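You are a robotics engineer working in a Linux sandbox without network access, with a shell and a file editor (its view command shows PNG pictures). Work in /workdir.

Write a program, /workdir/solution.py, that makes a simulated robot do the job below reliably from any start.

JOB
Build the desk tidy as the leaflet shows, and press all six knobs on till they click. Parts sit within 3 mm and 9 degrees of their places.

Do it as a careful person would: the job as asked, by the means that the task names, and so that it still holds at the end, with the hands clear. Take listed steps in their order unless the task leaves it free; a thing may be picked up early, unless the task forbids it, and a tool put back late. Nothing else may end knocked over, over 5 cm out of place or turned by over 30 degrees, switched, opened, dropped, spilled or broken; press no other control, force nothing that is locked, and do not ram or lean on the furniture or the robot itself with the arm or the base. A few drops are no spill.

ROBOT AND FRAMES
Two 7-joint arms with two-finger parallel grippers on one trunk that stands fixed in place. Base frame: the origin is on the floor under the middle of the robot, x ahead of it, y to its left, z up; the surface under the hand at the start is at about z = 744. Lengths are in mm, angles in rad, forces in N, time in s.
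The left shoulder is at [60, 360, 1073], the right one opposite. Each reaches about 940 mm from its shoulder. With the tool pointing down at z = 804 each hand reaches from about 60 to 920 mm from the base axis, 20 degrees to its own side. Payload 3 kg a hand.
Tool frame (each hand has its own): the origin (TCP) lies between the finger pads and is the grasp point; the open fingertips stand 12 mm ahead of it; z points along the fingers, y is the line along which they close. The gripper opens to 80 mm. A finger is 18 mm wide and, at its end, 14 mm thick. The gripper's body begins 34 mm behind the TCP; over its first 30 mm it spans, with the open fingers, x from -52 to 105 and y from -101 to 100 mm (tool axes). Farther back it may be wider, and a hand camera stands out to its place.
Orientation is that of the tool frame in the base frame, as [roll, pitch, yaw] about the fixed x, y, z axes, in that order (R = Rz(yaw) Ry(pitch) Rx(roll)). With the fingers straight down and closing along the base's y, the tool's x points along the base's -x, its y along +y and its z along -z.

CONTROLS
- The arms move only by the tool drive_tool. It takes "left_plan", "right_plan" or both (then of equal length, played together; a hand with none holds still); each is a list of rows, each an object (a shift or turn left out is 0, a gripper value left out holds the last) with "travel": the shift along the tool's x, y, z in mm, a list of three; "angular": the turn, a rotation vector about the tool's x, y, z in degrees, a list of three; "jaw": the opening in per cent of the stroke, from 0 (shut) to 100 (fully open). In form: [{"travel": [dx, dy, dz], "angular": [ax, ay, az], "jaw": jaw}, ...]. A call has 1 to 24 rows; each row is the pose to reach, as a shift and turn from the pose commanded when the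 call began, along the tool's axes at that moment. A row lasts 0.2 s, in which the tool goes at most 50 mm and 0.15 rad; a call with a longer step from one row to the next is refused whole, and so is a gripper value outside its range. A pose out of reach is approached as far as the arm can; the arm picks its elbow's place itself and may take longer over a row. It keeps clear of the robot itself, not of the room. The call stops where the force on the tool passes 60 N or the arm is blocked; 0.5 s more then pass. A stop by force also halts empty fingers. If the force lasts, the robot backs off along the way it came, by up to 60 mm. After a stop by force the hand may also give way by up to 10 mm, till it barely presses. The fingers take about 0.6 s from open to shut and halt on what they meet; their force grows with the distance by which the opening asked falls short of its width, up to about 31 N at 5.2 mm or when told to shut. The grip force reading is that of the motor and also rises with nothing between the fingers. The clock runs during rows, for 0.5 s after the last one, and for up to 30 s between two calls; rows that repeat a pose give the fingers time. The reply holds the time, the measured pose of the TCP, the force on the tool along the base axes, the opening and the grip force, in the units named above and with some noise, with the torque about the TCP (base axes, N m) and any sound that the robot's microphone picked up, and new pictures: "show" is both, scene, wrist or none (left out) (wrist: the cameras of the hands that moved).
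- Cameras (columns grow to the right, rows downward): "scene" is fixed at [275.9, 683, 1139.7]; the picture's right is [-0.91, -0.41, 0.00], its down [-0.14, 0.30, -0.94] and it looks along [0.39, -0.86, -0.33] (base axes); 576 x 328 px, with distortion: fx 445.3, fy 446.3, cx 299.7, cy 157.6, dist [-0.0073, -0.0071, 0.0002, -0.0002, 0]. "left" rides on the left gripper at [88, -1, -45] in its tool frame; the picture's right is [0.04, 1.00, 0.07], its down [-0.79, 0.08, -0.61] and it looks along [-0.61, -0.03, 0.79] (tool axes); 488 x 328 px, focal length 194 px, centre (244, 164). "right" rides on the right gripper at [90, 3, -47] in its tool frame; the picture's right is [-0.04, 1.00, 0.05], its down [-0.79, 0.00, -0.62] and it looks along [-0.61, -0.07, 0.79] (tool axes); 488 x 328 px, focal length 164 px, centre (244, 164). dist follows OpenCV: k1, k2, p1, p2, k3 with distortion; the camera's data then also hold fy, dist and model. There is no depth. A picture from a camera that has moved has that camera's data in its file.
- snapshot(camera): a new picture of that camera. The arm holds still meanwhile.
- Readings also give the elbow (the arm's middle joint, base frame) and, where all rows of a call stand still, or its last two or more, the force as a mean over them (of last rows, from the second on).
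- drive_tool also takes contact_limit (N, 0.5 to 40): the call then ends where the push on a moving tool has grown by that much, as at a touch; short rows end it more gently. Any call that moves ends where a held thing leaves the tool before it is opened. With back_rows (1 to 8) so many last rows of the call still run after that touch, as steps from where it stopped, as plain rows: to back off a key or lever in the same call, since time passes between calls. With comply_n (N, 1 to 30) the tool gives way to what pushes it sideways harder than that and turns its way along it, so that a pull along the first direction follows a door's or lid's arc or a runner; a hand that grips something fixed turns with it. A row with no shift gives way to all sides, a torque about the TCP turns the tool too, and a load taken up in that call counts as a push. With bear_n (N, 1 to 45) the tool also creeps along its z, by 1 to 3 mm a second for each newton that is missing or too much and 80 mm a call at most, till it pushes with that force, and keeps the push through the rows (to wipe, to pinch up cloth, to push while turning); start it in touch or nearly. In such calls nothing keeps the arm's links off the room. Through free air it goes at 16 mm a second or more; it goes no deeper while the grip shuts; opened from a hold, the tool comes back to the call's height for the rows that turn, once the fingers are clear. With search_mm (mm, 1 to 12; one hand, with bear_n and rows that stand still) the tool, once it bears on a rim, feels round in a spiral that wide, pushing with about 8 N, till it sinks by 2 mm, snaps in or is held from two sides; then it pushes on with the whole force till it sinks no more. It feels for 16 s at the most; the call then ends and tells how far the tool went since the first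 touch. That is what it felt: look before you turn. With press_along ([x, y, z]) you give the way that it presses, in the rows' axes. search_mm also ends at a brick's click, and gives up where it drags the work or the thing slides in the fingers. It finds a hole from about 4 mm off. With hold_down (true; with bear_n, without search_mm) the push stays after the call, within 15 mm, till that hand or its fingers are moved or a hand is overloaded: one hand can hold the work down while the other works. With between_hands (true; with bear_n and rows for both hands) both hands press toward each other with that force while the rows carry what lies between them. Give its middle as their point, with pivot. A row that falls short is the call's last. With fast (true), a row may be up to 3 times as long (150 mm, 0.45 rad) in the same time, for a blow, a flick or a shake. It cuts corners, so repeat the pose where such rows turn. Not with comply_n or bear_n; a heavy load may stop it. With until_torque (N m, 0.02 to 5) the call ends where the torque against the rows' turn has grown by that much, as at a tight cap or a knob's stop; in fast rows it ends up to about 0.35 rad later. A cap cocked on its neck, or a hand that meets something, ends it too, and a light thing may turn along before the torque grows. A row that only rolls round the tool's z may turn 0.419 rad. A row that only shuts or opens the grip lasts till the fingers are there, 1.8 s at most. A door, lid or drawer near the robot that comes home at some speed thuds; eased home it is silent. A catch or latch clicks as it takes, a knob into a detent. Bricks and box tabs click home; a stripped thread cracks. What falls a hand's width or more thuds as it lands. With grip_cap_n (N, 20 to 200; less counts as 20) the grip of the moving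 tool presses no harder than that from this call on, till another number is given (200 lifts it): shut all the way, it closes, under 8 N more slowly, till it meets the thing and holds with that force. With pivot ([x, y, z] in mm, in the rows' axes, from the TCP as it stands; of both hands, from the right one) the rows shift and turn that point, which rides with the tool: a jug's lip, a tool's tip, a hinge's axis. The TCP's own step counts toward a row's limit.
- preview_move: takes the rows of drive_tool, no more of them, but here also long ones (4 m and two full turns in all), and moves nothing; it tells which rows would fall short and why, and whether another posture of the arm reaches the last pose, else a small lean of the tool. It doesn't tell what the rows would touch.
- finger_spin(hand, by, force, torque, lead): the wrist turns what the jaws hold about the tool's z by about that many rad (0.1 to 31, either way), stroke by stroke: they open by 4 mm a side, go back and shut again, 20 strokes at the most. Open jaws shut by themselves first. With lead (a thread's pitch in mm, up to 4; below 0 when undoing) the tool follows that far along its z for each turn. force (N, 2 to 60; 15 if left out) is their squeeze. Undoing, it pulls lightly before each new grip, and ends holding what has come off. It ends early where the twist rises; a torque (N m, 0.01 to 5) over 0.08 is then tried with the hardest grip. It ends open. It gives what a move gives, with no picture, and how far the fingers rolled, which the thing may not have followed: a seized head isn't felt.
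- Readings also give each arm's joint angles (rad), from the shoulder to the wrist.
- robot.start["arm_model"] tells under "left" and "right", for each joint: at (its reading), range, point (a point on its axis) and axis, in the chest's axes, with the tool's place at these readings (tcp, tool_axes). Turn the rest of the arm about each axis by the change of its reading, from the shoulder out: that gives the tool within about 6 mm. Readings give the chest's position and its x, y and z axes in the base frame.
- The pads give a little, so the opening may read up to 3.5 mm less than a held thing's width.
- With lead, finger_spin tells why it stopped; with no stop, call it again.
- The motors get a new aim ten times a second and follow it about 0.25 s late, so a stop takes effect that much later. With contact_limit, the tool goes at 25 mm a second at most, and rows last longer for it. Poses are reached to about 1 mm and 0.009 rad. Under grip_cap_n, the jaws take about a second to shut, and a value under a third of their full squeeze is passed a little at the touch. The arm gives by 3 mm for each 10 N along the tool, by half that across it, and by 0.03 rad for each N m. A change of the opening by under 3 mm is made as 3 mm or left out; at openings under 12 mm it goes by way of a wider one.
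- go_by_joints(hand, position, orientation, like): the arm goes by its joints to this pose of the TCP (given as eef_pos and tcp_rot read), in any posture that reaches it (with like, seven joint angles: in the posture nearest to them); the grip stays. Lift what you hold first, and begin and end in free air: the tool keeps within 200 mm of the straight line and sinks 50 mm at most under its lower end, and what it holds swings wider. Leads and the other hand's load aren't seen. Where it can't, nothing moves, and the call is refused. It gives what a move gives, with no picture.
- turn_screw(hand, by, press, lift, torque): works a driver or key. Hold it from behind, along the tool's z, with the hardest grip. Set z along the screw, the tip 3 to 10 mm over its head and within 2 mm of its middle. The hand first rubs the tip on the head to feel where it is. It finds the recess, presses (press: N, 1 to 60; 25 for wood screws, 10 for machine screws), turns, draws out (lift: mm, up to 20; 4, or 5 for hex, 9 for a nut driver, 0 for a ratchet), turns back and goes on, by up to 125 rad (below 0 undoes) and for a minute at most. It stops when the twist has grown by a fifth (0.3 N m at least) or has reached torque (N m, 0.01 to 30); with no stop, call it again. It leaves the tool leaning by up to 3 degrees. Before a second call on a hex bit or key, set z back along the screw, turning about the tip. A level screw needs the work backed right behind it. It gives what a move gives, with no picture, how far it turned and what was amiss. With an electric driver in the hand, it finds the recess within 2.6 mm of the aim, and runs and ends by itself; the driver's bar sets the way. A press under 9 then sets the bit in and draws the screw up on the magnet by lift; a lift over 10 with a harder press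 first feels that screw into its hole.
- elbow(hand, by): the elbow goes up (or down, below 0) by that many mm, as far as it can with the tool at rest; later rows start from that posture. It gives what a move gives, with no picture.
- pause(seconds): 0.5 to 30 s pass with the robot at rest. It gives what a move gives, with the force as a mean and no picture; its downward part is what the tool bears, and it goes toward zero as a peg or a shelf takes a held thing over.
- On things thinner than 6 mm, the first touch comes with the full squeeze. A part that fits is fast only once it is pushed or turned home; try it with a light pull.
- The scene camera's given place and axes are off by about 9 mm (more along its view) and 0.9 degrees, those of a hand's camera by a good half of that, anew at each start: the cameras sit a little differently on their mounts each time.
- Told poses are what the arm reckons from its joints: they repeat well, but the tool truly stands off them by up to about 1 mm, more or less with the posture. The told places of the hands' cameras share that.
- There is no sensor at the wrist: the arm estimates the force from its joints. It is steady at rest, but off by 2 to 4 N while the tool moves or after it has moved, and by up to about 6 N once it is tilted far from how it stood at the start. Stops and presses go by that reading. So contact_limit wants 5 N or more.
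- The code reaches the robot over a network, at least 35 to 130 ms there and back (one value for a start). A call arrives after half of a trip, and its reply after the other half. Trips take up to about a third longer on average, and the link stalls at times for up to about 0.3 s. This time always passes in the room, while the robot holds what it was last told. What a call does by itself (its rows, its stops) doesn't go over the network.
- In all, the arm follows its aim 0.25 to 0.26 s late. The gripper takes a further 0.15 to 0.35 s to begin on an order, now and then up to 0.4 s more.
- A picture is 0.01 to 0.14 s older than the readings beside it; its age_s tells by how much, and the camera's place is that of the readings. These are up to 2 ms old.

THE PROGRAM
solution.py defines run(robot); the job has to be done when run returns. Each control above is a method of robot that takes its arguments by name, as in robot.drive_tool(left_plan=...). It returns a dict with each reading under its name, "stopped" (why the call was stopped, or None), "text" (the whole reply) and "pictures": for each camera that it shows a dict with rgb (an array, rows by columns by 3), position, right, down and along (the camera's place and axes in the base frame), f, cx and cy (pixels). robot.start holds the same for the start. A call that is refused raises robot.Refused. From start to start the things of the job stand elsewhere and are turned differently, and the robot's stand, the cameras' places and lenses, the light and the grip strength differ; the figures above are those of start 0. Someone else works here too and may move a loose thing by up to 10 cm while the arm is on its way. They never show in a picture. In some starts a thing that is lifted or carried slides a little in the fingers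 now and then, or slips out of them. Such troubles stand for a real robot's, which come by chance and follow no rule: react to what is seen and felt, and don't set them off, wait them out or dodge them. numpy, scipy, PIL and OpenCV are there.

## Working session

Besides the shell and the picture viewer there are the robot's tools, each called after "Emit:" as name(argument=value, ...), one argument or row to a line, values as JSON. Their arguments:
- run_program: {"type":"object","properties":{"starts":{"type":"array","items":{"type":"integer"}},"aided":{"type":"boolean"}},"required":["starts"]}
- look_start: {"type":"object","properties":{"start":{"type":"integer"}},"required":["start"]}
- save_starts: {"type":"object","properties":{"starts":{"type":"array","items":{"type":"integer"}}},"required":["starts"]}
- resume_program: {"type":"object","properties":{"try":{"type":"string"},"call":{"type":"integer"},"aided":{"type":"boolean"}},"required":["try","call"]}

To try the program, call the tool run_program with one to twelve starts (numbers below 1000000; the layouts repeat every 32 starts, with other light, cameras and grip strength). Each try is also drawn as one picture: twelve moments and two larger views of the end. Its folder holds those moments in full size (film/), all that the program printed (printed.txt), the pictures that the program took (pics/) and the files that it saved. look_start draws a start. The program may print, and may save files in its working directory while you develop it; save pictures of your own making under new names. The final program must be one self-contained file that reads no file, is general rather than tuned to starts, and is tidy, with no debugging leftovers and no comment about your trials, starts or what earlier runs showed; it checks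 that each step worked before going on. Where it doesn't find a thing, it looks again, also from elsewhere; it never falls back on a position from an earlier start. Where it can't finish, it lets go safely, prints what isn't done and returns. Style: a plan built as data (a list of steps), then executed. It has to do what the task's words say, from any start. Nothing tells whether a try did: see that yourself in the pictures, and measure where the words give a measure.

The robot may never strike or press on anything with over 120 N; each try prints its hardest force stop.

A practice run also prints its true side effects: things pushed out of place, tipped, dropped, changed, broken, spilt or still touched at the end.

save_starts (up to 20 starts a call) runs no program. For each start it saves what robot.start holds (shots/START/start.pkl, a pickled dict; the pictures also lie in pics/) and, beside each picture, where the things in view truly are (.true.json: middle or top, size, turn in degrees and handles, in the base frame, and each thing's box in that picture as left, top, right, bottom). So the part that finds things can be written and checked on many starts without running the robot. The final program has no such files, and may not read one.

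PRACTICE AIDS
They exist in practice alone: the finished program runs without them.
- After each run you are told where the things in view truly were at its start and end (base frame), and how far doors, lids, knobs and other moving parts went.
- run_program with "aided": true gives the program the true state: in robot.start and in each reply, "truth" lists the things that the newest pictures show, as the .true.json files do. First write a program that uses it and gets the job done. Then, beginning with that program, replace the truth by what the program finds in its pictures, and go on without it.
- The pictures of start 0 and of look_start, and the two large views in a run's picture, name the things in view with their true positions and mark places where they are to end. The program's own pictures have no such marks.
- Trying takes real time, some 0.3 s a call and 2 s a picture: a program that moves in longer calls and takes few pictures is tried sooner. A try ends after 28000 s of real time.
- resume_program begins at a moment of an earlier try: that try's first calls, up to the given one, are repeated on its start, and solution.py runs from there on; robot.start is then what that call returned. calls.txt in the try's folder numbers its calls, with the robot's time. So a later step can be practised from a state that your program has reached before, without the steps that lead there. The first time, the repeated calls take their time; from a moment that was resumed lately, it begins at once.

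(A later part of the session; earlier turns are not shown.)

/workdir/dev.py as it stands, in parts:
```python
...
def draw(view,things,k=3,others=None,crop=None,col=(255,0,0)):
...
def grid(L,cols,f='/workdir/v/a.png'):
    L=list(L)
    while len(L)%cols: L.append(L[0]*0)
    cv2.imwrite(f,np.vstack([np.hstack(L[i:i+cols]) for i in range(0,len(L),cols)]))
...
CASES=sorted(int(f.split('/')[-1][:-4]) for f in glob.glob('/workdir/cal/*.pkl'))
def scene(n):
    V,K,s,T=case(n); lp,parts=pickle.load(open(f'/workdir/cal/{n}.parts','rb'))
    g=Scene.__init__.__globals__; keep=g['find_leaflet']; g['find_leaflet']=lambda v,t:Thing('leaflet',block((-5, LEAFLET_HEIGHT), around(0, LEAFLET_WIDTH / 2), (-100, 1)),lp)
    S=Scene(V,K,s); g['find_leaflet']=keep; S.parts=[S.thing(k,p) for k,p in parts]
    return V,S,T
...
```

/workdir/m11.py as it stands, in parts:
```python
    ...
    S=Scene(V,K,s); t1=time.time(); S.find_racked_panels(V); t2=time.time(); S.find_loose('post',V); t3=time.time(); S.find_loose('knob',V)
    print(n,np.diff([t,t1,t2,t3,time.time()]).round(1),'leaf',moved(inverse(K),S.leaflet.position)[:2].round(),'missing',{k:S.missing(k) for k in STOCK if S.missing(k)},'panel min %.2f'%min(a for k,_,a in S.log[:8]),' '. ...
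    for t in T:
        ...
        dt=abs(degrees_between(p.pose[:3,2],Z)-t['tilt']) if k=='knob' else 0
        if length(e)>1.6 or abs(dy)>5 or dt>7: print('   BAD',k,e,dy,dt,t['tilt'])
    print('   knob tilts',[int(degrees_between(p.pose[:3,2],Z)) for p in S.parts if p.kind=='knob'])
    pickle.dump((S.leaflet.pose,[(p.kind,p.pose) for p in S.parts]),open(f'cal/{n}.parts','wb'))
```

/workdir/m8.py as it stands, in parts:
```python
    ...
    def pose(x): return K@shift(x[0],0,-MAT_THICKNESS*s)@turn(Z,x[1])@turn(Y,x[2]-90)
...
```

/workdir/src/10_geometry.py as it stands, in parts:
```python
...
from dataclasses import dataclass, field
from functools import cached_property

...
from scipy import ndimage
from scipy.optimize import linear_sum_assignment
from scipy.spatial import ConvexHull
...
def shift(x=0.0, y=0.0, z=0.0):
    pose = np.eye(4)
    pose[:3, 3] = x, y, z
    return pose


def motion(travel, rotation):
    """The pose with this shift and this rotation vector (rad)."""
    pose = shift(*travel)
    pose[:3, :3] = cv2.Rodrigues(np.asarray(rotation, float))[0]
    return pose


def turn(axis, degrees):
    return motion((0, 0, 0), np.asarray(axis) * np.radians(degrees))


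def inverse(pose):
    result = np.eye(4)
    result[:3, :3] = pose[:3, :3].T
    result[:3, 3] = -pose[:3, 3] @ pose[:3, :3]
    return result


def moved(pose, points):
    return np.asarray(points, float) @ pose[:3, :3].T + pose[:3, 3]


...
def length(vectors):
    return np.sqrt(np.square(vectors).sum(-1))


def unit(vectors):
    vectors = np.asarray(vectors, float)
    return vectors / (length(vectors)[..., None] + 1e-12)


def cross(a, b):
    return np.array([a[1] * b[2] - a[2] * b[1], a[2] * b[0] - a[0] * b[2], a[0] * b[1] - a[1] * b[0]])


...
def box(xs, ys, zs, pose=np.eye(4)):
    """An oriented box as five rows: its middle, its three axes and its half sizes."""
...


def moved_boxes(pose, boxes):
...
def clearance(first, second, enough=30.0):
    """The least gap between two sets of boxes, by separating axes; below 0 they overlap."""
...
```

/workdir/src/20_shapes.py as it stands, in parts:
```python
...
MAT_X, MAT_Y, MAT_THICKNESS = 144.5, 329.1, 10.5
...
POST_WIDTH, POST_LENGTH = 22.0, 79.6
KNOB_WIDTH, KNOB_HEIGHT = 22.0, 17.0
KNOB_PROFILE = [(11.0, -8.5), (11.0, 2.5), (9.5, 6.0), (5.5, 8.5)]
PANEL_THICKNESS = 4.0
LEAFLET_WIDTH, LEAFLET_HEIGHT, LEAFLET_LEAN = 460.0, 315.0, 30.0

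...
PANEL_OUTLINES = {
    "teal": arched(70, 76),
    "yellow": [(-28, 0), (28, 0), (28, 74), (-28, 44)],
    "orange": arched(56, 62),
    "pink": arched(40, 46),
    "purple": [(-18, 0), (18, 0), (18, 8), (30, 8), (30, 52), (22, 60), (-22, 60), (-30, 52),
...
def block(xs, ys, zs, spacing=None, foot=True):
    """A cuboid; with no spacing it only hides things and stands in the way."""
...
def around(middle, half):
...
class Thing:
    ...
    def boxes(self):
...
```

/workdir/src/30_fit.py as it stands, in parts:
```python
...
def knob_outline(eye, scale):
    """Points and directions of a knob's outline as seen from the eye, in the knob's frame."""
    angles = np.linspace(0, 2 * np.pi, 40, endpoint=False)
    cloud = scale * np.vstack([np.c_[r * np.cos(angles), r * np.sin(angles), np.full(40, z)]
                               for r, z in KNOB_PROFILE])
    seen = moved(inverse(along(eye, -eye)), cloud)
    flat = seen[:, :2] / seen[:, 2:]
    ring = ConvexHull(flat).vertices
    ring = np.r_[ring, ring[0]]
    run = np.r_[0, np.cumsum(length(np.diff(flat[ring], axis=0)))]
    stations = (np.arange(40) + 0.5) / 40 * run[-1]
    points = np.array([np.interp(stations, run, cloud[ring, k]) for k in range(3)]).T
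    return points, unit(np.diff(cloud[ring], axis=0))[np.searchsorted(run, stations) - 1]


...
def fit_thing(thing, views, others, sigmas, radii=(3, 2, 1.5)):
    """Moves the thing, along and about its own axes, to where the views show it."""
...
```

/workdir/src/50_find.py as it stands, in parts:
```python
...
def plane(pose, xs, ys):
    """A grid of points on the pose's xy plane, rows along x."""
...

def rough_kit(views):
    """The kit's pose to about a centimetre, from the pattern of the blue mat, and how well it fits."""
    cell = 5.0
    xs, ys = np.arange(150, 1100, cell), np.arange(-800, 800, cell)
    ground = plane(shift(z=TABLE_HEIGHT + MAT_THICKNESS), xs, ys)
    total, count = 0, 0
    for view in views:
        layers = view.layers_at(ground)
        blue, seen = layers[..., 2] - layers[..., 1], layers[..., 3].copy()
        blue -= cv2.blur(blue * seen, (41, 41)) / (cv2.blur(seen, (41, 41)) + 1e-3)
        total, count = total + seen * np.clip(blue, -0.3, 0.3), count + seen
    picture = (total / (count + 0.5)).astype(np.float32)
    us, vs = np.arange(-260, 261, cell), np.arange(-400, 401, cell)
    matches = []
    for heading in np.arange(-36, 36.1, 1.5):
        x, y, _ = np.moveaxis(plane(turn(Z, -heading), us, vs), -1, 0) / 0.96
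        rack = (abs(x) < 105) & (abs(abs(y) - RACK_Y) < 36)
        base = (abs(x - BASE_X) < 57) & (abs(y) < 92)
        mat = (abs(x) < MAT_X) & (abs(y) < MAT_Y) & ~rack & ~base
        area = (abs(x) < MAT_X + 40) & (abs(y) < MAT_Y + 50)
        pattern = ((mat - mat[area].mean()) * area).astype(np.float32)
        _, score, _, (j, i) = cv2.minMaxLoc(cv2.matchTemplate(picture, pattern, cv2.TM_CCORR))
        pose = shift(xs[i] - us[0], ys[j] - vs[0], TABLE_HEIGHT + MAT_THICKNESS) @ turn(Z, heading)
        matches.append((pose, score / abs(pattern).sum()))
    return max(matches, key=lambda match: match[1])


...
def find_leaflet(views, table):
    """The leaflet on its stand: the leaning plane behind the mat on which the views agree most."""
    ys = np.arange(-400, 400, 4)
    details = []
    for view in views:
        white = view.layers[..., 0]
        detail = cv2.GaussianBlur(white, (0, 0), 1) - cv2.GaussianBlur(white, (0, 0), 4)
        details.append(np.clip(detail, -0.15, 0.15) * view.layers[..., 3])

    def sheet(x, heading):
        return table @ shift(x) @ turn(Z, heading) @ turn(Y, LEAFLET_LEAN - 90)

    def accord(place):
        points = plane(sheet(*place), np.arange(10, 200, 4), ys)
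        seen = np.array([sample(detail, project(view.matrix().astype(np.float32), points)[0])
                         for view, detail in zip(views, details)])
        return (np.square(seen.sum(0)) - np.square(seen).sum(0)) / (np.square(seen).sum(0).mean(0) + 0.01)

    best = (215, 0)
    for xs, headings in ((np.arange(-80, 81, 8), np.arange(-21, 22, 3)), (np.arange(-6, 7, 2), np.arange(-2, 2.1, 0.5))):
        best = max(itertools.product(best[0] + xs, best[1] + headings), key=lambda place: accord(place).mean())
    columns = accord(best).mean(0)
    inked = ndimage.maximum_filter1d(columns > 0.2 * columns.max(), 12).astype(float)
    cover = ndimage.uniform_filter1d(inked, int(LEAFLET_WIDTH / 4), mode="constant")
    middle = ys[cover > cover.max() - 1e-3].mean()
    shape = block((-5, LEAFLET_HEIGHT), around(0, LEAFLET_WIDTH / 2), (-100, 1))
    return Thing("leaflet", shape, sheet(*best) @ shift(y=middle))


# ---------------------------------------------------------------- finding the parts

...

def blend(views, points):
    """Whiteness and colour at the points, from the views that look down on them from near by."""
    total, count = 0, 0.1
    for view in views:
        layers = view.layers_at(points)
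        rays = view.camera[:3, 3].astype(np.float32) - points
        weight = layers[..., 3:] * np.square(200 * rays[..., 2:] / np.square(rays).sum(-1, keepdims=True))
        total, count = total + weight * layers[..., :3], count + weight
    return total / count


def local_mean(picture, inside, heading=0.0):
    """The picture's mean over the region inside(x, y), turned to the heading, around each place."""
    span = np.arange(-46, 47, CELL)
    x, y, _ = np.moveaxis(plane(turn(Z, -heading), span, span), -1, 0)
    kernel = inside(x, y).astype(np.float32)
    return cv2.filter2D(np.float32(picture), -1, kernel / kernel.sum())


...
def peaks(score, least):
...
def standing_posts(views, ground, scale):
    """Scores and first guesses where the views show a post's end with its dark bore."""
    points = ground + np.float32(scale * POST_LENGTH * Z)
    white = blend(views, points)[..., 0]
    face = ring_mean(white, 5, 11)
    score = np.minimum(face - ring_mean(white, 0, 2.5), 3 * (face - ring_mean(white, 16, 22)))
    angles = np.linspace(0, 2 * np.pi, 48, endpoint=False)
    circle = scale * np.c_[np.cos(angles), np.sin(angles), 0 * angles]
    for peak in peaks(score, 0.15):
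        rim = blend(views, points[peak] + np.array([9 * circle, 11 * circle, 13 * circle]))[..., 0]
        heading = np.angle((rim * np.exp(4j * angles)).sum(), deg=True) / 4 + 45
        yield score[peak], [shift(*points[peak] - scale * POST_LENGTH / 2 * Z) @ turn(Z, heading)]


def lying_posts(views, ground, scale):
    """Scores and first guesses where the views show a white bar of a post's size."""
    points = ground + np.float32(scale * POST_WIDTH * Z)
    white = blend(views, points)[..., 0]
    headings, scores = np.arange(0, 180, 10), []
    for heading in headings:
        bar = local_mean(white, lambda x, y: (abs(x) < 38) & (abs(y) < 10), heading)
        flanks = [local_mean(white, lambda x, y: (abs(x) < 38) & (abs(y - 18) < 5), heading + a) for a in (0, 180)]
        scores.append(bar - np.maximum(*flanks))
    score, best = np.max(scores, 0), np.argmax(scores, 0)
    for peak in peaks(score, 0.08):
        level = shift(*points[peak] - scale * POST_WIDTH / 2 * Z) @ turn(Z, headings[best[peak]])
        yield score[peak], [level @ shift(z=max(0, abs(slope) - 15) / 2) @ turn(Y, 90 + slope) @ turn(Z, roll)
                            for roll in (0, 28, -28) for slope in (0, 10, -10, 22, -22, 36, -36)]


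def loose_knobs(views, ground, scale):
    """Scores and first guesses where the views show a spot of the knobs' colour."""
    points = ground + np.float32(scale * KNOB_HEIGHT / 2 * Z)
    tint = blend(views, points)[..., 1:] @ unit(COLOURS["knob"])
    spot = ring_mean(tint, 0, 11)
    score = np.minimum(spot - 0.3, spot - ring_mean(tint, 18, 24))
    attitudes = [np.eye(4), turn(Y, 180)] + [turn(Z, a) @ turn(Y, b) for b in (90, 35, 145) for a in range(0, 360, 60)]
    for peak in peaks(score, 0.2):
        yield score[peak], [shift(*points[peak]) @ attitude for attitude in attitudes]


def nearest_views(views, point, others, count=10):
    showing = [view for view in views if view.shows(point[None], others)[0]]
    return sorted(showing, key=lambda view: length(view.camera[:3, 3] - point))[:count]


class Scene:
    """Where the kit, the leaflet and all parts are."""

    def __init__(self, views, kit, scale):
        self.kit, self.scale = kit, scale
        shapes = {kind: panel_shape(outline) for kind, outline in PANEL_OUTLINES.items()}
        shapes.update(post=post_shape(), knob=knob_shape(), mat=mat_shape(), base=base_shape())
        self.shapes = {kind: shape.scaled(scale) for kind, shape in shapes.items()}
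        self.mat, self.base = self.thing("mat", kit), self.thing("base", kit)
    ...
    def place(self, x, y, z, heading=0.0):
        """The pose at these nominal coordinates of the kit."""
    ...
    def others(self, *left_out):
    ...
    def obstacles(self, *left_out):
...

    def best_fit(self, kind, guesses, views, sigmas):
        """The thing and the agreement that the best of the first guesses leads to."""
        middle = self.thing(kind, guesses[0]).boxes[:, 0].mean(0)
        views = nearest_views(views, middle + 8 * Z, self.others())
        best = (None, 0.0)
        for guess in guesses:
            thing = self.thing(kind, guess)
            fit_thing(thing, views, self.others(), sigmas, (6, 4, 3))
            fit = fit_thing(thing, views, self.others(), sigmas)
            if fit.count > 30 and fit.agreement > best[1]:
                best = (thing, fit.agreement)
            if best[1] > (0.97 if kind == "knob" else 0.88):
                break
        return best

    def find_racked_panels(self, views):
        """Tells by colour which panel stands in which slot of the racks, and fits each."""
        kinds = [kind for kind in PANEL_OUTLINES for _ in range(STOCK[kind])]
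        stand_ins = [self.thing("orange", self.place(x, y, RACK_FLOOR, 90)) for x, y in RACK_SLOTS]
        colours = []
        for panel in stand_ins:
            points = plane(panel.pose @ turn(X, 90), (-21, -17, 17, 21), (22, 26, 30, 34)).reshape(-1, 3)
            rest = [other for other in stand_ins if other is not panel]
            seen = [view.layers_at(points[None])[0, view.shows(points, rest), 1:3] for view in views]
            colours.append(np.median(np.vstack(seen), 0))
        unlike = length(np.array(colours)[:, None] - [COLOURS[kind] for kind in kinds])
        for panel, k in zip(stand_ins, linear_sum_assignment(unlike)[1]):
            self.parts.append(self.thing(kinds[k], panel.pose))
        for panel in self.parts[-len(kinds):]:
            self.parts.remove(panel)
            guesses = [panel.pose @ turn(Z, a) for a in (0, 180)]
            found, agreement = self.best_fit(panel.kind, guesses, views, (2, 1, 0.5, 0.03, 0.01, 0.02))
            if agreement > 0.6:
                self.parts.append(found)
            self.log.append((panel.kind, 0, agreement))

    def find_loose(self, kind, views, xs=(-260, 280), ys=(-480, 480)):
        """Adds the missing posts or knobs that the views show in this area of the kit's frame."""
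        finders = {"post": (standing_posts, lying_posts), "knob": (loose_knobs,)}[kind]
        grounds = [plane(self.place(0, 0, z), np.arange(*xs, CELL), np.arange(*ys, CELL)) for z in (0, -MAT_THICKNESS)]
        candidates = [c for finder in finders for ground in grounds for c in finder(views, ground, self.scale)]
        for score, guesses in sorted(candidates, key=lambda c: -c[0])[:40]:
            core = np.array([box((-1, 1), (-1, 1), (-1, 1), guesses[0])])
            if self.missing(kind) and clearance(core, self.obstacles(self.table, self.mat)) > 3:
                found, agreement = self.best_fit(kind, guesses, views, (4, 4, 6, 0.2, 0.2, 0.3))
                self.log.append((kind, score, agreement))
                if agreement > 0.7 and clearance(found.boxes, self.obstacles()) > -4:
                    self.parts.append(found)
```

View /workdir/v/a.png

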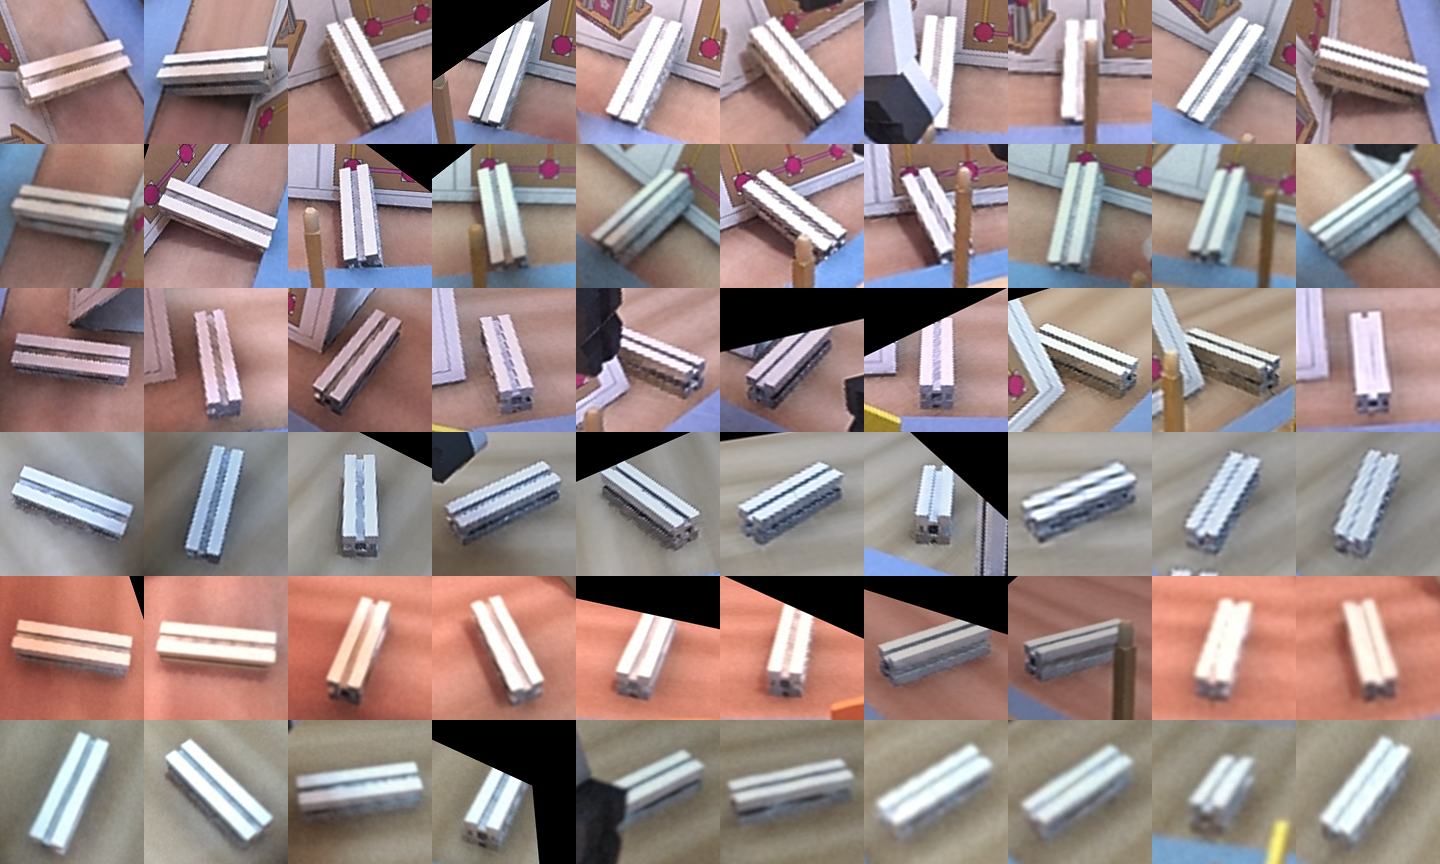

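```bash
cd /workdir && cat > m15.py <<'E'
from dev import *
L=[]
for n in CASES:
    V,S,T=scene(n)
    w=blend(V,plane(S.leaflet.pose,np.arange(150,-20,-2.),np.arange(280,-280,-1.)))[...,0]
    c=np.median(w[:-15],0); d=c-ndimage.gaussian_filter1d(c,4)
    i=np.flatnonzero((d==ndimage.minimum_filter1d(d,5))&(d<-.012)); print(n,[(280-int(j),int(-d[j]*1000)) for j in i])
    L.append(np.clip(128+w*250,0,255).astype('u1'))
grid(L[:6],2)
E
python m15.py
```

```text
105 [(217, 129), (206, 94), (162, 44), (153, 18), (148, 19), (144, 12), (140, 39), (135, 51), (126, 42), (119, 34), (116, 44), (113, 60), (68, 131), (39, 24), (30, 67), (23, 60), (14, 14), (11, 16), (7, 43), (0, 41), (-5, 51), (-13, 43), (-16, 25), (-22, 29), (-26, 12), (-32, 83), (-71, 128), (-86, 170), (-94, 81), (-97, 86), (-108, 20), (-116, 24), (-124, 18), (-139, 128), (-153, 18), (-162, 26), (-172, 36), (-182, 107), (-186, 60), (-195, 162), (-209, 115), (-220, 97)]
127 [(216, 100), (205, 40), (162, 18), (159, 34), (146, 22), (143, 20), (139, 39), (135, 17), (130, 12), (124, 33), (121, 12), (115, 51), (110, 27), (67, 79), (38, 15), (29, 44), (22, 34), (13, 18), (5, 14), (-6, 43), (-12, 36), (-23, 31), (-33, 39), (-72, 94), (-86, 143), (-94, 12), (-97, 55), (-108, 19), (-116, 16), (-141, 87), (-153, 18), (-172, 17), (-181, 33), (-184, 27), (-196, 98), (-209, 53), (-222, 44), (-230, 28)]
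128 [(259, 17), (229, 182), (216, 89), (173, 83), (167, 19), (164, 15), (159, 25), (150, 24), (146, 25), (142, 22), (136, 27), (130, 44), (124, 42), (80, 168), (45, 37), (42, 63), (36, 66), (24, 33), (19, 77), (13, 54), (8, 144), (1, 111), (-3, 67), (-7, 67), (-15, 35), (-19, 124), (-57, 181), (-70, 186), (-80, 48), (-83, 68), (-86, 16), (-101, 12), (-126, 214), (-137, 30), (-146, 38), (-156, 23), (-165, 21), (-171, 55), (-179, 140), (-193, 119), (-203, 116), (-206, 144), (-217, 15), (-237, 12), (-245, 15), (-255, 19)]
129 [(207, 119), (194, 55), (152, 77), (143, 13), (137, 22), (130, 26), (122, 12), (116, 42), (111, 20), (108, 22), (104, 24), (63, 97), (28, 55), (20, 46), (10, 38), (4, 56), (-2, 31), (-7, 79), (-12, 45), (-17, 20), (-22, 49), (-33, 76), (-69, 142), (-84, 213), (-89, 19), (-94, 158), (-104, 30), (-111, 12), (-114, 12), (-123, 13), (-134, 121), (-146, 14), (-156, 18), (-164, 39), (-169, 44), (-179, 22), (-188, 82), (-200, 90), (-213, 151)]
130 [(193, 84), (180, 28), (140, 29), (127, 21), (124, 27), (120, 22), (113, 20), (107, 25), (102, 21), (96, 19), (57, 35), (22, 24), (16, 32), (7, 42), (1, 20), (-9, 60), (-14, 49), (-24, 31), (-34, 34), (-68, 83), (-83, 72), (-91, 57), (-98, 14), (-101, 20), (-118, 15), (-131, 64), (-141, 12), (-144, 13), (-150, 28), (-159, 24), (-181, 67), (-192, 105), (-202, 289)]
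131 [(215, 178), (202, 65), (157, 61), (147, 12), (141, 36), (136, 44), (131, 17), (122, 26), (112, 35), (108, 43), (64, 109), (34, 19), (25, 72), (19, 57), (10, 30), (3, 22), (-4, 30), (-9, 29), (-16, 36), (-26, 22), (-37, 60), (-75, 147), (-89, 175), (-99, 72), (-112, 17), (-143, 133), (-157, 26), (-165, 26), (-177, 20), (-189, 39), (-200, 119), (-213, 106), (-224, 78), (-227, 70)]
132 [(219, 91), (204, 48), (160, 75), (141, 25), (137, 28), (122, 34), (117, 23), (113, 18), (109, 16), (66, 77), (27, 51), (21, 66), (12, 49), (4, 61), (-2, 45), (-8, 36), (-14, 69), (-19, 24), (-24, 54), (-35, 70), (-73, 153), (-87, 134), (-97, 54), (-100, 54), (-111, 14), (-119, 17), (-126, 14), (-142, 114), (-153, 13), (-158, 25), (-164, 31), (-175, 13), (-187, 54), (-199, 163), (-212, 111), (-223, 114)]
138 [(242, 22), (215, 187), (205, 104), (161, 53), (158, 50), (146, 49), (142, 16), (138, 53), (134, 16), (123, 47), (118, 44), (114, 34), (110, 29), (67, 109), (38, 32), (32, 20), (28, 53), (22, 46), (10, 27), (6, 59), (0, 40), (-6, 66), (-13, 53), (-17, 34), (-22, 29), (-33, 46), (-72, 101), (-85, 127), (-95, 40), (-100, 42), (-116, 16), (-142, 65), (-152, 21), (-172, 16), (-182, 33), (-185, 40), (-188, 50), (-195, 113), (-210, 64), (-223, 181), (-274, 14)]
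141 [(246, 19), (218, 12), (160, 129), (149, 60), (109, 32), (106, 38), (94, 16), (88, 20), (66, 38), (23, 67), (-5, 22), (-12, 27), (-18, 30), (-29, 43), (-44, 59), (-50, 34), (-59, 34), (-69, 59), (-104, 123), (-118, 141), (-127, 54), (-130, 59), (-139, 23), (-145, 15), (-155, 21), (-167, 95), (-176, 29), (-186, 29), (-195, 36), (-199, 15), (-218, 84), (-229, 81), (-240, 267)]
147 [(202, 36), (195, 130), (184, 37), (180, 27), (146, 37), (141, 25), (127, 22), (123, 20), (110, 36), (105, 22), (102, 38), (99, 39), (59, 75), (23, 27), (19, 36), (11, 28), (8, 35), (4, 17), (-7, 50), (-12, 41), (-22, 20), (-32, 60), (-66, 63), (-80, 59), (-85, 17), (-94, 12), (-101, 18), (-128, 84), (-140, 27), (-148, 25), (-157, 46), (-179, 49), (-191, 59), (-202, 161), (-214, 14)]
154 [(215, 55), (207, 124), (196, 89), (152, 50), (149, 27), (140, 57), (132, 63), (128, 52), (123, 26), (119, 37), (112, 42), (107, 50), (64, 123), (35, 17), (27, 25), (20, 42), (12, 19), (5, 32), (-1, 30), (-6, 37), (-13, 41), (-22, 21), (-33, 25), (-70, 97), (-83, 174), (-95, 78), (-98, 51), (-113, 12), (-124, 14), (-137, 92), (-147, 20), (-157, 18), (-166, 36), (-191, 71), (-203, 38), (-213, 50), (-218, 67)]
155 [(240, 49), (232, 12), (213, 172), (201, 76), (158, 47), (143, 22), (135, 33), (127, 12), (120, 16), (115, 31), (112, 28), (108, 45), (65, 77), (29, 37), (20, 52), (12, 40), (8, 15), (-2, 17), (-7, 46), (-14, 56), (-19, 35), (-24, 24), (-35, 36), (-73, 96), (-88, 153), (-99, 48), (-109, 24), (-142, 104), (-153, 31), (-162, 20), (-172, 44), (-181, 20), (-187, 35), (-197, 122), (-209, 63), (-223, 132)]
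157 [(225, 16), (214, 107), (201, 34), (159, 49), (156, 31), (144, 18), (136, 17), (123, 14), (117, 17), (114, 32), (67, 48), (31, 21), (24, 41), (12, 55), (2, 15), (-4, 78), (-10, 62), (-20, 21), (-30, 63), (-67, 136), (-81, 175), (-92, 76), (-102, 13), (-133, 87), (-155, 15), (-165, 36), (-178, 14), (-188, 84), (-201, 83), (-212, 152)]
158 [(267, 14), (251, 13), (229, 13), (219, 144), (207, 53), (163, 68), (148, 55), (140, 37), (136, 28), (131, 21), (125, 16), (119, 26), (116, 46), (113, 25), (86, 12), (68, 86), (30, 53), (23, 66), (15, 31), (7, 59), (1, 43), (-4, 50), (-11, 48), (-16, 24), (-22, 37), (-32, 67), (-71, 113), (-85, 167), (-97, 64), (-107, 16), (-139, 116), (-150, 17), (-161, 18), (-167, 15), (-171, 26), (-182, 31), (-196, 119), (-208, 82), (-219, 161), (-279, 17)]
```

View /workdir/v/a.png

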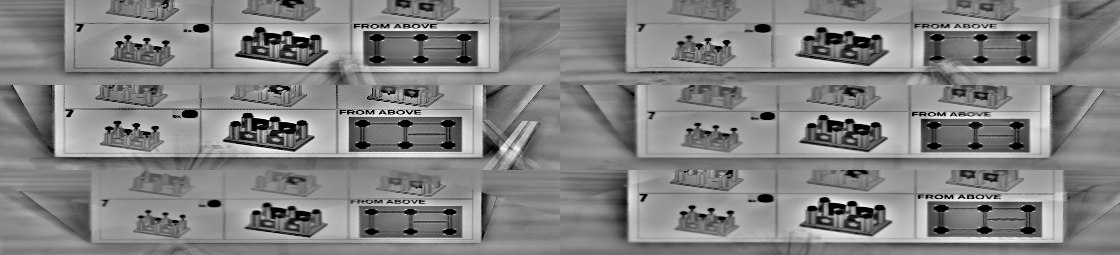

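```bash
cd /workdir && python - <<'E'
p='src/20_shapes.py'; s=open(p).read()
s=s.replace("LEAFLET_WIDTH, LEAFLET_HEIGHT, LEAFLET_LEAN = 460.0, 315.0, 30.0","LEAFLET_LEAN = 30.0\nLEAFLET_LINES = np.array([-1.58, -1.5, -0.5, 0.5, 1.5, 1.58])")
s=s.replace("KNOB_PROFILE = [(11.0, -8.5), (11.0, 2.5), (9.5, 6.0), (5.5, 8.5)]","KNOB_PROFILE = [(9.5, -8.4), (10.8, -7.1), (10.8, 1.8), (10.35, 4.5), (9.1, 6.6), (7.0, 7.9), (3.0, 8.4)]\nKNOB_HOLE = 2.8")
open(p,'w').write(s)
p='src/30_fit.py'; s=open(p).read()
s=s.replace('''    return points, unit(np.diff(cloud[ring], axis=0))[np.searchsorted(run, stations) - 1]
''','''    directions = unit(np.diff(cloud[ring], axis=0))[np.searchsorted(run, stations) - 1]
    if unit(eye)[2] < -0.6:
        circle = np.c_[np.cos(angles), np.sin(angles), 0 * angles][::4]
        points = np.r_[points, scale * (KNOB_HOLE * circle - KNOB_HEIGHT / 2 * Z)]
        directions = np.r_[directions, np.cross(Z, circle)]
    return points, directions
''').replace("Points and directions of a knob's outline as seen","Points and directions of a knob's outline and hole as seen")
open(p,'w').write(s)
p='src/50_find.py'; s=open(p).read()
i=s.index('def blend'); j=s.index('def local_mean'); bl=s[i:j]; s=s[:i]+s[j:]
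s=s.replace('def rough_kit',bl+'def rough_kit')
i=s.index('    columns = accord(best)'); j=s.index('# ---------------------------------------------------------------- finding the parts')
s=s[:i]+'''    ys = np.arange(-450, 450)
    white = np.median(blend(views, plane(sheet(*best), np.arange(10, 150, 2), ys))[..., 0], 0)
    lines = ndimage.maximum_filter1d(np.clip(ndimage.gaussian_filter1d(white, 4) - white, 0, 0.08), 2)
    middle, column = max(itertools.product(range(-200, 200), np.arange(115, 150, 0.5)),
                         key=lambda c: np.interp(c[0] + c[1] * LEAFLET_LINES, ys, lines).sum())
    shape = block((-5, 2.25 * column), around(0, 1.57 * column), (-100, 1))
    return Thing("leaflet", shape, sheet(*best) @ shift(y=middle))


'''+s[j:]
i=s.index('def lying_posts'); 
s=s[:i]+'''def align_stripes(views, face, scale):
    """Moves a post's upper face, with x along it, to where its two white stripes stand out most."""
    across = [(-13, -1), (-9.5, 1), (-4.5, 1), (0, -2), (4.5, 1), (9.5, 1), (13, -1)]
    probes = [(x, y, 0, weight) for x in range(-32, 33, 8) for y, weight in across]
    probes += [(side * x, y, 0, weight) for side in (1, -1) for x, weight in ((38, 2), (42, -2)) for y in (-7, 7)]
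    probes = scale * np.array(probes)
    limits = np.diag([12, 5, 14, 0.7, 0.7, 0.15])
    for size, (i, j) in itertools.product((1, 0.5, 0.2), ((2, 4), (1, 5), (0, 3))):
        steps = np.linspace(-size, size, 13)
        changes = [a * limits[i] + b * limits[j] for a in steps for b in steps]
        trials = [face @ motion(change[:3], change[3:]) for change in changes]
        white = blend(views, np.array([moved(trial, probes[:, :3]) for trial in trials]))[..., 0]
        face = trials[np.argmax(white @ probes[:, 3])]
    return face


'''+s[i:]
i=s.index('    for peak in peaks(score, 0.08):'); j=s.index('def loose_knobs')
s=s[:i]+'''    for peak in sorted(peaks(score, 0.08), key=lambda peak: -score[peak])[:8]:
        face = align_stripes(nearest_views(views, points[peak], []),
                             shift(*points[peak]) @ turn(Z, headings[best[peak]]), scale)
        yield score[peak], [face @ shift(z=-scale * POST_WIDTH / 2) @ turn(Y, 90)]


'''+s[j:]
i=s.index('def nearest_views'); j=s.index('class Scene'); nv=s[i:j]; s=s[:i]+s[j:]
s=s.replace('def local_mean',nv+'def local_mean')
i=s.index('    def best_fit'); j=s.index('    def find_racked_panels')
s=s[:i]+'''    def hover(self, thing):
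        """How far the thing's corners are from what could bear it; below 0 they sink in."""
        tips = np.array([box(*np.c_[tip, tip]) for tip in np.vstack(thing.shape.solids)])
        return clearance(moved_boxes(thing.pose, tips), self.obstacles(thing))

    def best_fit(self, kind, guesses, views, sigmas):
        """The thing that the best of the first guesses leads to, and how credible it is (0 to 1)."""
        middle = self.thing(kind, guesses[0]).boxes[:, 0].mean(0)
        views = nearest_views(views, middle + 8 * Z, self.others())
        best = (None, 0.0)
        for guess, radius in itertools.product(guesses, (2.5, 5)):
            thing = self.thing(kind, guess)
            fit_thing(thing, views, self.others(), sigmas, (radius, 0.8 * radius, 2))
            fit = fit_thing(thing, views, self.others(), sigmas, (2, 1.5))
            unsupported = 0 if kind in PANEL_OUTLINES else max(0, abs(self.hover(thing)) - 1.5)
            credit = fit.agreement * min(1, fit.count / 40) - 0.05 * unsupported
            if credit > best[1]:
                best = (thing, credit)
            if credit > (0.95 if kind == "knob" else 0.85):
                break
        return best

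'''+s[j:]
s=s.replace("if agreement > 0.7 and clearance(found.boxes, self.obstacles()) > -4:","if agreement > 0.66 and clearance(found.boxes, self.obstacles(self.table, self.mat)) > -6:")
open(p,'w').write(s)
s=open('dev.py').read()
s=s.replace("Thing('leaflet',block((-5, LEAFLET_HEIGHT), around(0, LEAFLET_WIDTH / 2), (-100, 1)),lp)","Thing('leaflet',block(*np.c_[lp[1][0]-lp[1][4],lp[1][0]+lp[1][4]]),lp[0])"); open('dev.py','w').write(s)
s=open('m11.py').read()
s=s.replace("pickle.dump((S.leaflet.pose,","pickle.dump(((S.leaflet.pose,S.leaflet.shape.boxes[0]),").replace("'missing',","S.leaflet.shape.boxes[0,4,1].round(),'missing',").replace("length(e)>1.6","length(e)>2"); open('m11.py','w').write(s)
E
python m11.py
```

```text
105 [4.1 1.1 7.5 1.3] leaf [200. 131.] 217.0 missing {'post': 1} panel min 0.82 p1.0:92 p0.9:88 p0.9:91 p0.9:90 p0.8:92 p0.5:0 p0.4:19 p0.3:0 p0.3:16 p0.3:0 p0.3:17 p0.3:0 p0.3:0 p0.2:0 p0.2:0 p0.2:17 p0.2:12 p0.2:0 p0.2:0 p0.2:19 p0.2:0 p0.2:6 p0.2:4 p0.2:0 p0.2:0 k1.0:99 k1.0:99 k0.9:99 k0.9:99 k0.8:98 k0.8:98
   BAD post [-231.43  -42.53   23.96] 0 0 69
   knob tilts [1, 2, 1, 1, 3, 2]
127 [ 3.9  1.   4.6 13. ] leaf [216.  79.] 217.0 missing {} panel min 0.67 p0.9:89 p0.9:82 p0.8:90 p0.7:72 p0.6:93 p0.4:84 k1.0:95 k0.9:93 k0.8:91 k0.8:89 k0.8:93 k0.7:87
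   BAD post [-0.39  1.15  1.63] 0 0 0
   BAD post [-1.08  1.65  0.98] 0 0 79
   BAD teal [-0.26  2.7 ] 0 0 0
   BAD yellow [0.14 2.02] 0.506319885681819 0 0
   BAD pink [1.06 1.89] 0 0 0
   knob tilts [1, 0, 4, 5, 1, 6]
128 [3.5 0.7 3.6 1.1] leaf [166.  22.] 214.0 missing {} panel min 0.83 p1.0:91 p0.9:95 p0.8:94 p0.7:91 p0.6:94 p0.5:93 k0.6:97 k0.6:99 k0.6:95 k0.6:99 k0.6:95 k0.5:97
   knob tilts [179, 0, 0, 1, 4, 2]
129 [3.4 0.9 3.6 3.2] leaf [197.  -1.] 207.0 missing {} panel min 0.73 p0.9:90 p0.8:87 p0.8:97 p0.7:92 p0.7:92 p0.5:86 k0.5:98 k0.5:100 k0.4:98 k0.4:98 k0.4:93 k0.4:97
   knob tilts [1, 1, 3, 1, 3, 0]
130 [3.8 1.4 4.2 3.1] leaf [226. -65.] 195.0 missing {} panel min 0.76 p0.8:88 p0.6:79 p0.5:83 p0.5:79 p0.5:90 p0.3:0 p0.3:83 k0.8:98 k0.7:99 k0.7:94 k0.7:98 k0.7:95 k0.6:98
   knob tilts [1, 0, 0, 3, 30, 2]
131 [3.5 0.7 5.2 2.2] leaf [203.  85.] 217.0 missing {'post': 1} panel min 0.79 p0.8:92 p0.7:90 p0.7:85 p0.7:92 p0.4:4 p0.3:83 p0.3:17 p0.2:0 p0.2:0 p0.2:0 p0.2:31 p0.2:0 p0.2:1 p0.2:18 p0.2:0 p0.2:38 p0.2:10 k0.7:98 k0.7:99 k0.7:95 k0.6:97 k0.6:99 k0.6:95
   BAD post [-69.5  109.14  38.39] 0 0 90
   knob tilts [3, 1, 2, 1, 0, 3]
132 [3.6 1.3 4.1 7.4] leaf [220. -79.] 217.0 missing {} panel min 0.67 p1.0:90 p0.9:90 p0.8:92 p0.8:89 p0.8:89 p0.3:34 p0.3:0 p0.3:0 p0.3:92 k0.7:93 k0.7:96 k0.7:94 k0.7:98 k0.7:90 k0.7:97
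   knob tilts [1, 2, 2, 1, 29, 2]
138 [3.5 0.6 3.7 3.1] leaf [226.  18.] 217.0 missing {} panel min 0.91 p0.9:93 p0.9:95 p0.8:91 p0.8:89 p0.6:92 p0.6:87 k0.8:100 k0.8:99 k0.7:94 k0.7:97 k0.7:98 k0.7:98
   knob tilts [0, 0, 4, 1, 0, 1]
141 [3.5 0.7 3.7 7.6] leaf [222. -52.] 198.0 missing {} panel min 0.74 p1.2:87 p1.0:91 p0.9:87 p0.7:88 p0.7:90 p0.5:84 k0.6:99 k0.6:99 k0.6:89 k0.5:89 k0.5:97 k0.5:94
   knob tilts [1, 1, 2, 3, 1, 1]
147 [3.7 0.9 3.8 7.2] leaf [231. -58.] 196.0 missing {} panel min 0.83 p1.0:75 p1.0:93 p1.0:89 p0.9:93 p0.8:92 p0.5:77 k0.9:99 k0.9:99 k0.9:91 k0.9:95 k0.9:88 k0.8:94
   knob tilts [0, 0, 1, 1, 1, 0]
154 [3.6 0.7 3.5 2.1] leaf [217.  83.] 209.0 missing {} panel min 0.90 p1.0:91 p0.9:90 p0.6:91 p0.4:91 p0.4:89 p0.4:89 k0.6:100 k0.6:96 k0.6:95 k0.5:99 k0.5:97 k0.5:95
   knob tilts [1, 35, 0, 1, 0, 1]
155 [3.5 0.8 3.4 3.4] leaf [209.  38.] 215.0 missing {} panel min 0.80 p1.0:91 p1.0:91 p0.9:93 p0.8:91 p0.8:88 p0.8:90 k0.6:99 k0.6:97 k0.5:100 k0.5:96 k0.5:97 k0.4:90
   knob tilts [0, 0, 0, 86, 0, 1]
157 [3.4 0.9 3.6 7.1] leaf [213. -32.] 210.0 missing {} panel min 0.82 p1.0:87 p1.0:84 p0.9:87 p0.7:87 p0.6:84 p0.6:87 k0.8:96 k0.8:91 k0.8:98 k0.6:90 k0.6:95 k0.6:89
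   knob tilts [0, 37, 0, 40, 2, 3]
158 [3.6 0.8 3.4 5. ] leaf [ 165. -102.] 217.0 missing {} panel min 0.79 p0.9:92 p0.9:87 p0.7:90 p0.7:91 p0.4:91 p0.4:90 k0.6:97 k0.6:92 k0.5:99 k0.5:97 k0.5:100 k0.4:92
   knob tilts [0, 2, 2, 1, 0, 2]
```

```bash
cd /workdir && cat > m14.py <<'E'
from dev import *
L=[]
for n in (105,131,132):
    V,S,T=scene(n); t=[t for t in T if 'post' in t['name'] and t['tilt']>20][0]
    S.parts=[p for p in S.parts if length(p.position-t['centre'])>30]
    l=moved(inverse(S.kit),t['centre'])
    for z in (0,-MAT_THICKNESS):
        for sc,G in lying_posts(V,plane(S.place(0,0,z),np.arange(l[0]-100,l[0]+100,2),np.arange(l[1]-100,l[1]+100,2)),S.scale):
            if length(G[0][:3,3]-t['centre'])<40:
                th,a=S.best_fit('post',G,V,(4,4,6,.2,.2,.3)); th=th or S.thing('post',G[0]); print(n,t['tilt'],round(sc,2),moved(inverse(G[0]),t['centre']),G[0][2,:3],'->',round(a,2),moved(inverse(th.pose),t['centre']),th.pose[2,:3],S.hover(th))
    W=nearest_views(V,np.array(t['centre'])+8*Z,S.others())
    L+=[draw(v,[S.thing('post',th.pose)],3,S.others(),240) for v in (W*3)[:6]]
grid(L,6)
E
python m14.py
```

```text
105 69 0.39 [-3.79 -6.07 -3.65] [-0.68  0.54  0.49] -> 0.11 [-2.71 -5.3  -2.85] [-0.71  0.51  0.49] -6.151152443574226
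105 69 0.34 [-3.34 -4.38  0.6 ] [-0.8   0.44  0.4 ] -> 0.0 [-3.34 -4.38  0.6 ] [-0.8   0.44  0.4 ] -9.108091819533108
131 90 0.21 [2.23 0.43 3.08] [-0.99  0.02 -0.13] -> 0.87 [1.14 0.81 0.32] [-1.   -0.03 -0.  ] -0.5637945638171082
131 90 0.37 [ 2.83 -1.01  4.22] [-0.93  0.17 -0.33] -> 0.47 [3.36 0.43 0.67] [-0.98 -0.01 -0.18] -4.794970456156877
132 84 0.29 [-0.12 -1.44 -0.02] [-0.89 -0.44 -0.1 ] -> 0.92 [ 0.28 -1.08  0.13] [-0.88 -0.47 -0.1 ] -0.9662263191034768
132 84 0.34 [-10.26  -1.61  -2.77] [-0.93 -0.31  0.18] -> 0.1 [-9.33 -1.13 -1.13] [-0.92 -0.37  0.16] -10.663607432030243
```

```bash
cd /workdir && python - <<'E'
p='src/10_geometry.py'; s=open(p).read()
s=s.replace("import linear_sum_assignment","import differential_evolution, linear_sum_assignment").replace("import cached_property","import cached_property, partial"); open(p,'w').write(s)
p='src/50_find.py'; s=open(p).read()
i=s.index('def align_stripes'); j=s.index('def lying_posts')
s=s[:i]+'''def align_stripes(views, scale, face, seed):
    """The post whose upper face, near this one, shows its two white stripes best."""
    across = [(-17, -0.5), (-13, -1), (-9.5, 1.2), (-4.5, 1.2), (0, -1.8), (4.5, 1.2), (9.5, 1.2), (13, -1), (17, -0.5)]
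    probes = [(x, y, 0, weight) for x in range(-32, 33, 8) for y, weight in across]
    probes += [(side * x, y, 0, weight) for side in (1, -1) for x, weight in ((38, 2), (42, -2)) for y in (-7, 7)]
    probes = scale * np.array(probes)

    def dullness(changes):
        turns = Rotation.from_euler("xyz", changes[3:].T).as_matrix()
        points = probes[:, :3] @ turns.transpose(0, 2, 1) + changes[:3].T[:, None]
        return -blend(views, moved(face, points).astype(np.float32))[..., 0] @ probes[:, 3]

    bounds = [(-15, 15), (-9, 9), (-13, 22), (-0.8, 0.8), (-0.8, 0.8), (-0.25, 0.25)]
    best = differential_evolution(dullness, bounds, popsize=30, maxiter=50, recombination=0.9, seed=seed,
                                  polish=False, vectorized=True, updating="deferred").x
    change = motion(best[:3], Rotation.from_euler("xyz", best[3:]).as_rotvec())
    return face @ change @ shift(z=-scale * POST_WIDTH / 2) @ turn(Y, 90)


'''+s[j:]
i=s.index('    for peak in sorted(peaks(score, 0.08)'); j=s.index('def loose_knobs')
s=s[:i]+'''    for peak in peaks(score, 0.08):
        face = shift(*points[peak]) @ turn(Z, headings[best[peak]])
        align = partial(align_stripes, nearest_views(views, points[peak], []), scale, face)
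        yield score[peak], points[peak], map(align, range(2))


'''+s[j:]
s=s.replace("yield score[peak], [shift(*points[peak]","yield score[peak], points[peak], [shift(*points[peak]")
s=s.replace("for score, guesses in sorted","for score, point, guesses in sorted").replace("core = np.array([box((-1, 1), (-1, 1), (-1, 1), guesses[0])])","core = np.array([box(*np.c_[point, point])])").replace("self.best_fit(kind, guesses, views, (4,","self.best_fit(kind, list(guesses), views, (4,")
s=s.replace('"""Scores and first guesses where','"""Scores, places and first guesses where')
open(p,'w').write(s)
s=open('m14.py').read().replace("for sc,G in","for sc,pt,G in").replace("if length(G[0][:3,3]-t['centre'])<40:","if length(pt-t['centre'])<40:\n                G=list(G)").replace("(105,131,132)","(105,131,132,127,154)"); open('m14.py','w').write(s)
E
time python m14.py
```

```text
105 69 0.39 [-1.58 -1.1  -2.07] [-0.95 -0.02 -0.3 ] -> 0.88 [-0.14 -0.22 -0.96] [-0.93  0.01 -0.36] -1.6975076943673386
105 69 0.34 [-1.17  0.49  0.49] [-0.9  -0.   -0.43] -> 0.88 [-0.15 -0.22 -0.97] [-0.93  0.01 -0.36] -1.6923456519068054
131 90 0.21 [ 1.49  0.58 -0.06] [-1.   -0.    0.01] -> 0.87 [1.09 0.78 0.34] [-1.   -0.02 -0.  ] -0.5548217901701165
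131 90 0.37 [ 1.53  0.93 -0.23] [-1.   -0.02  0.01] -> 0.87 [1.09 0.77 0.34] [-1.   -0.02 -0.  ] -0.5566870909143447
132 84 0.29 [ 0.19 -1.19  0.02] [-0.88 -0.46 -0.1 ] -> 0.92 [ 0.28 -1.08  0.13] [-0.88 -0.47 -0.1 ] -0.9688728095442158
132 84 0.34 [ 0.3  -0.92  0.  ] [-0.88 -0.47 -0.1 ] -> 0.92 [ 0.28 -1.08  0.13] [-0.88 -0.47 -0.1 ] -0.9623856442761323
127 79 0.42 [ 1.3  -1.14  1.32] [-0.96 -0.22  0.19] -> 0.85 [ 1.51 -1.05  1.2 ] [-0.96 -0.22  0.19] -1.2046411066799507
127 79 0.35 [ 1.44 -1.05  1.28] [-0.96 -0.23  0.18] -> 0.85 [ 1.51 -1.05  1.2 ] [-0.96 -0.22  0.19] -1.2133012538741212
154 84 0.26 [0.03 0.59 1.4 ] [-1.   -0.01  0.1 ] -> 0.89 [0.05 0.55 1.02] [-0.99 -0.01  0.1 ] -1.0818710034563637
154 84 0.2 [  0.33   0.57 -10.16] [-0.99  0.    0.1 ] -> 0.42 [ 0.11  0.64 -7.91] [-0.99 -0.02  0.1 ] -8.35435600312335
154 84 0.08 [ -0.47 -23.57 -11.2 ] [-0.98 -0.18 -0.11] -> 0.29 [  1.82 -26.07 -16.62] [-0.99 -0.12  0.11] -2.3225160217167513
154 84 0.36 [0.25 0.68 1.31] [-1.   -0.02  0.1 ] -> 0.9 [0.05 0.56 1.02] [-0.99 -0.01  0.1 ] -1.0915032393062845
real	0m15.634s
user	0m15.589s
sys	0m0.276s
```

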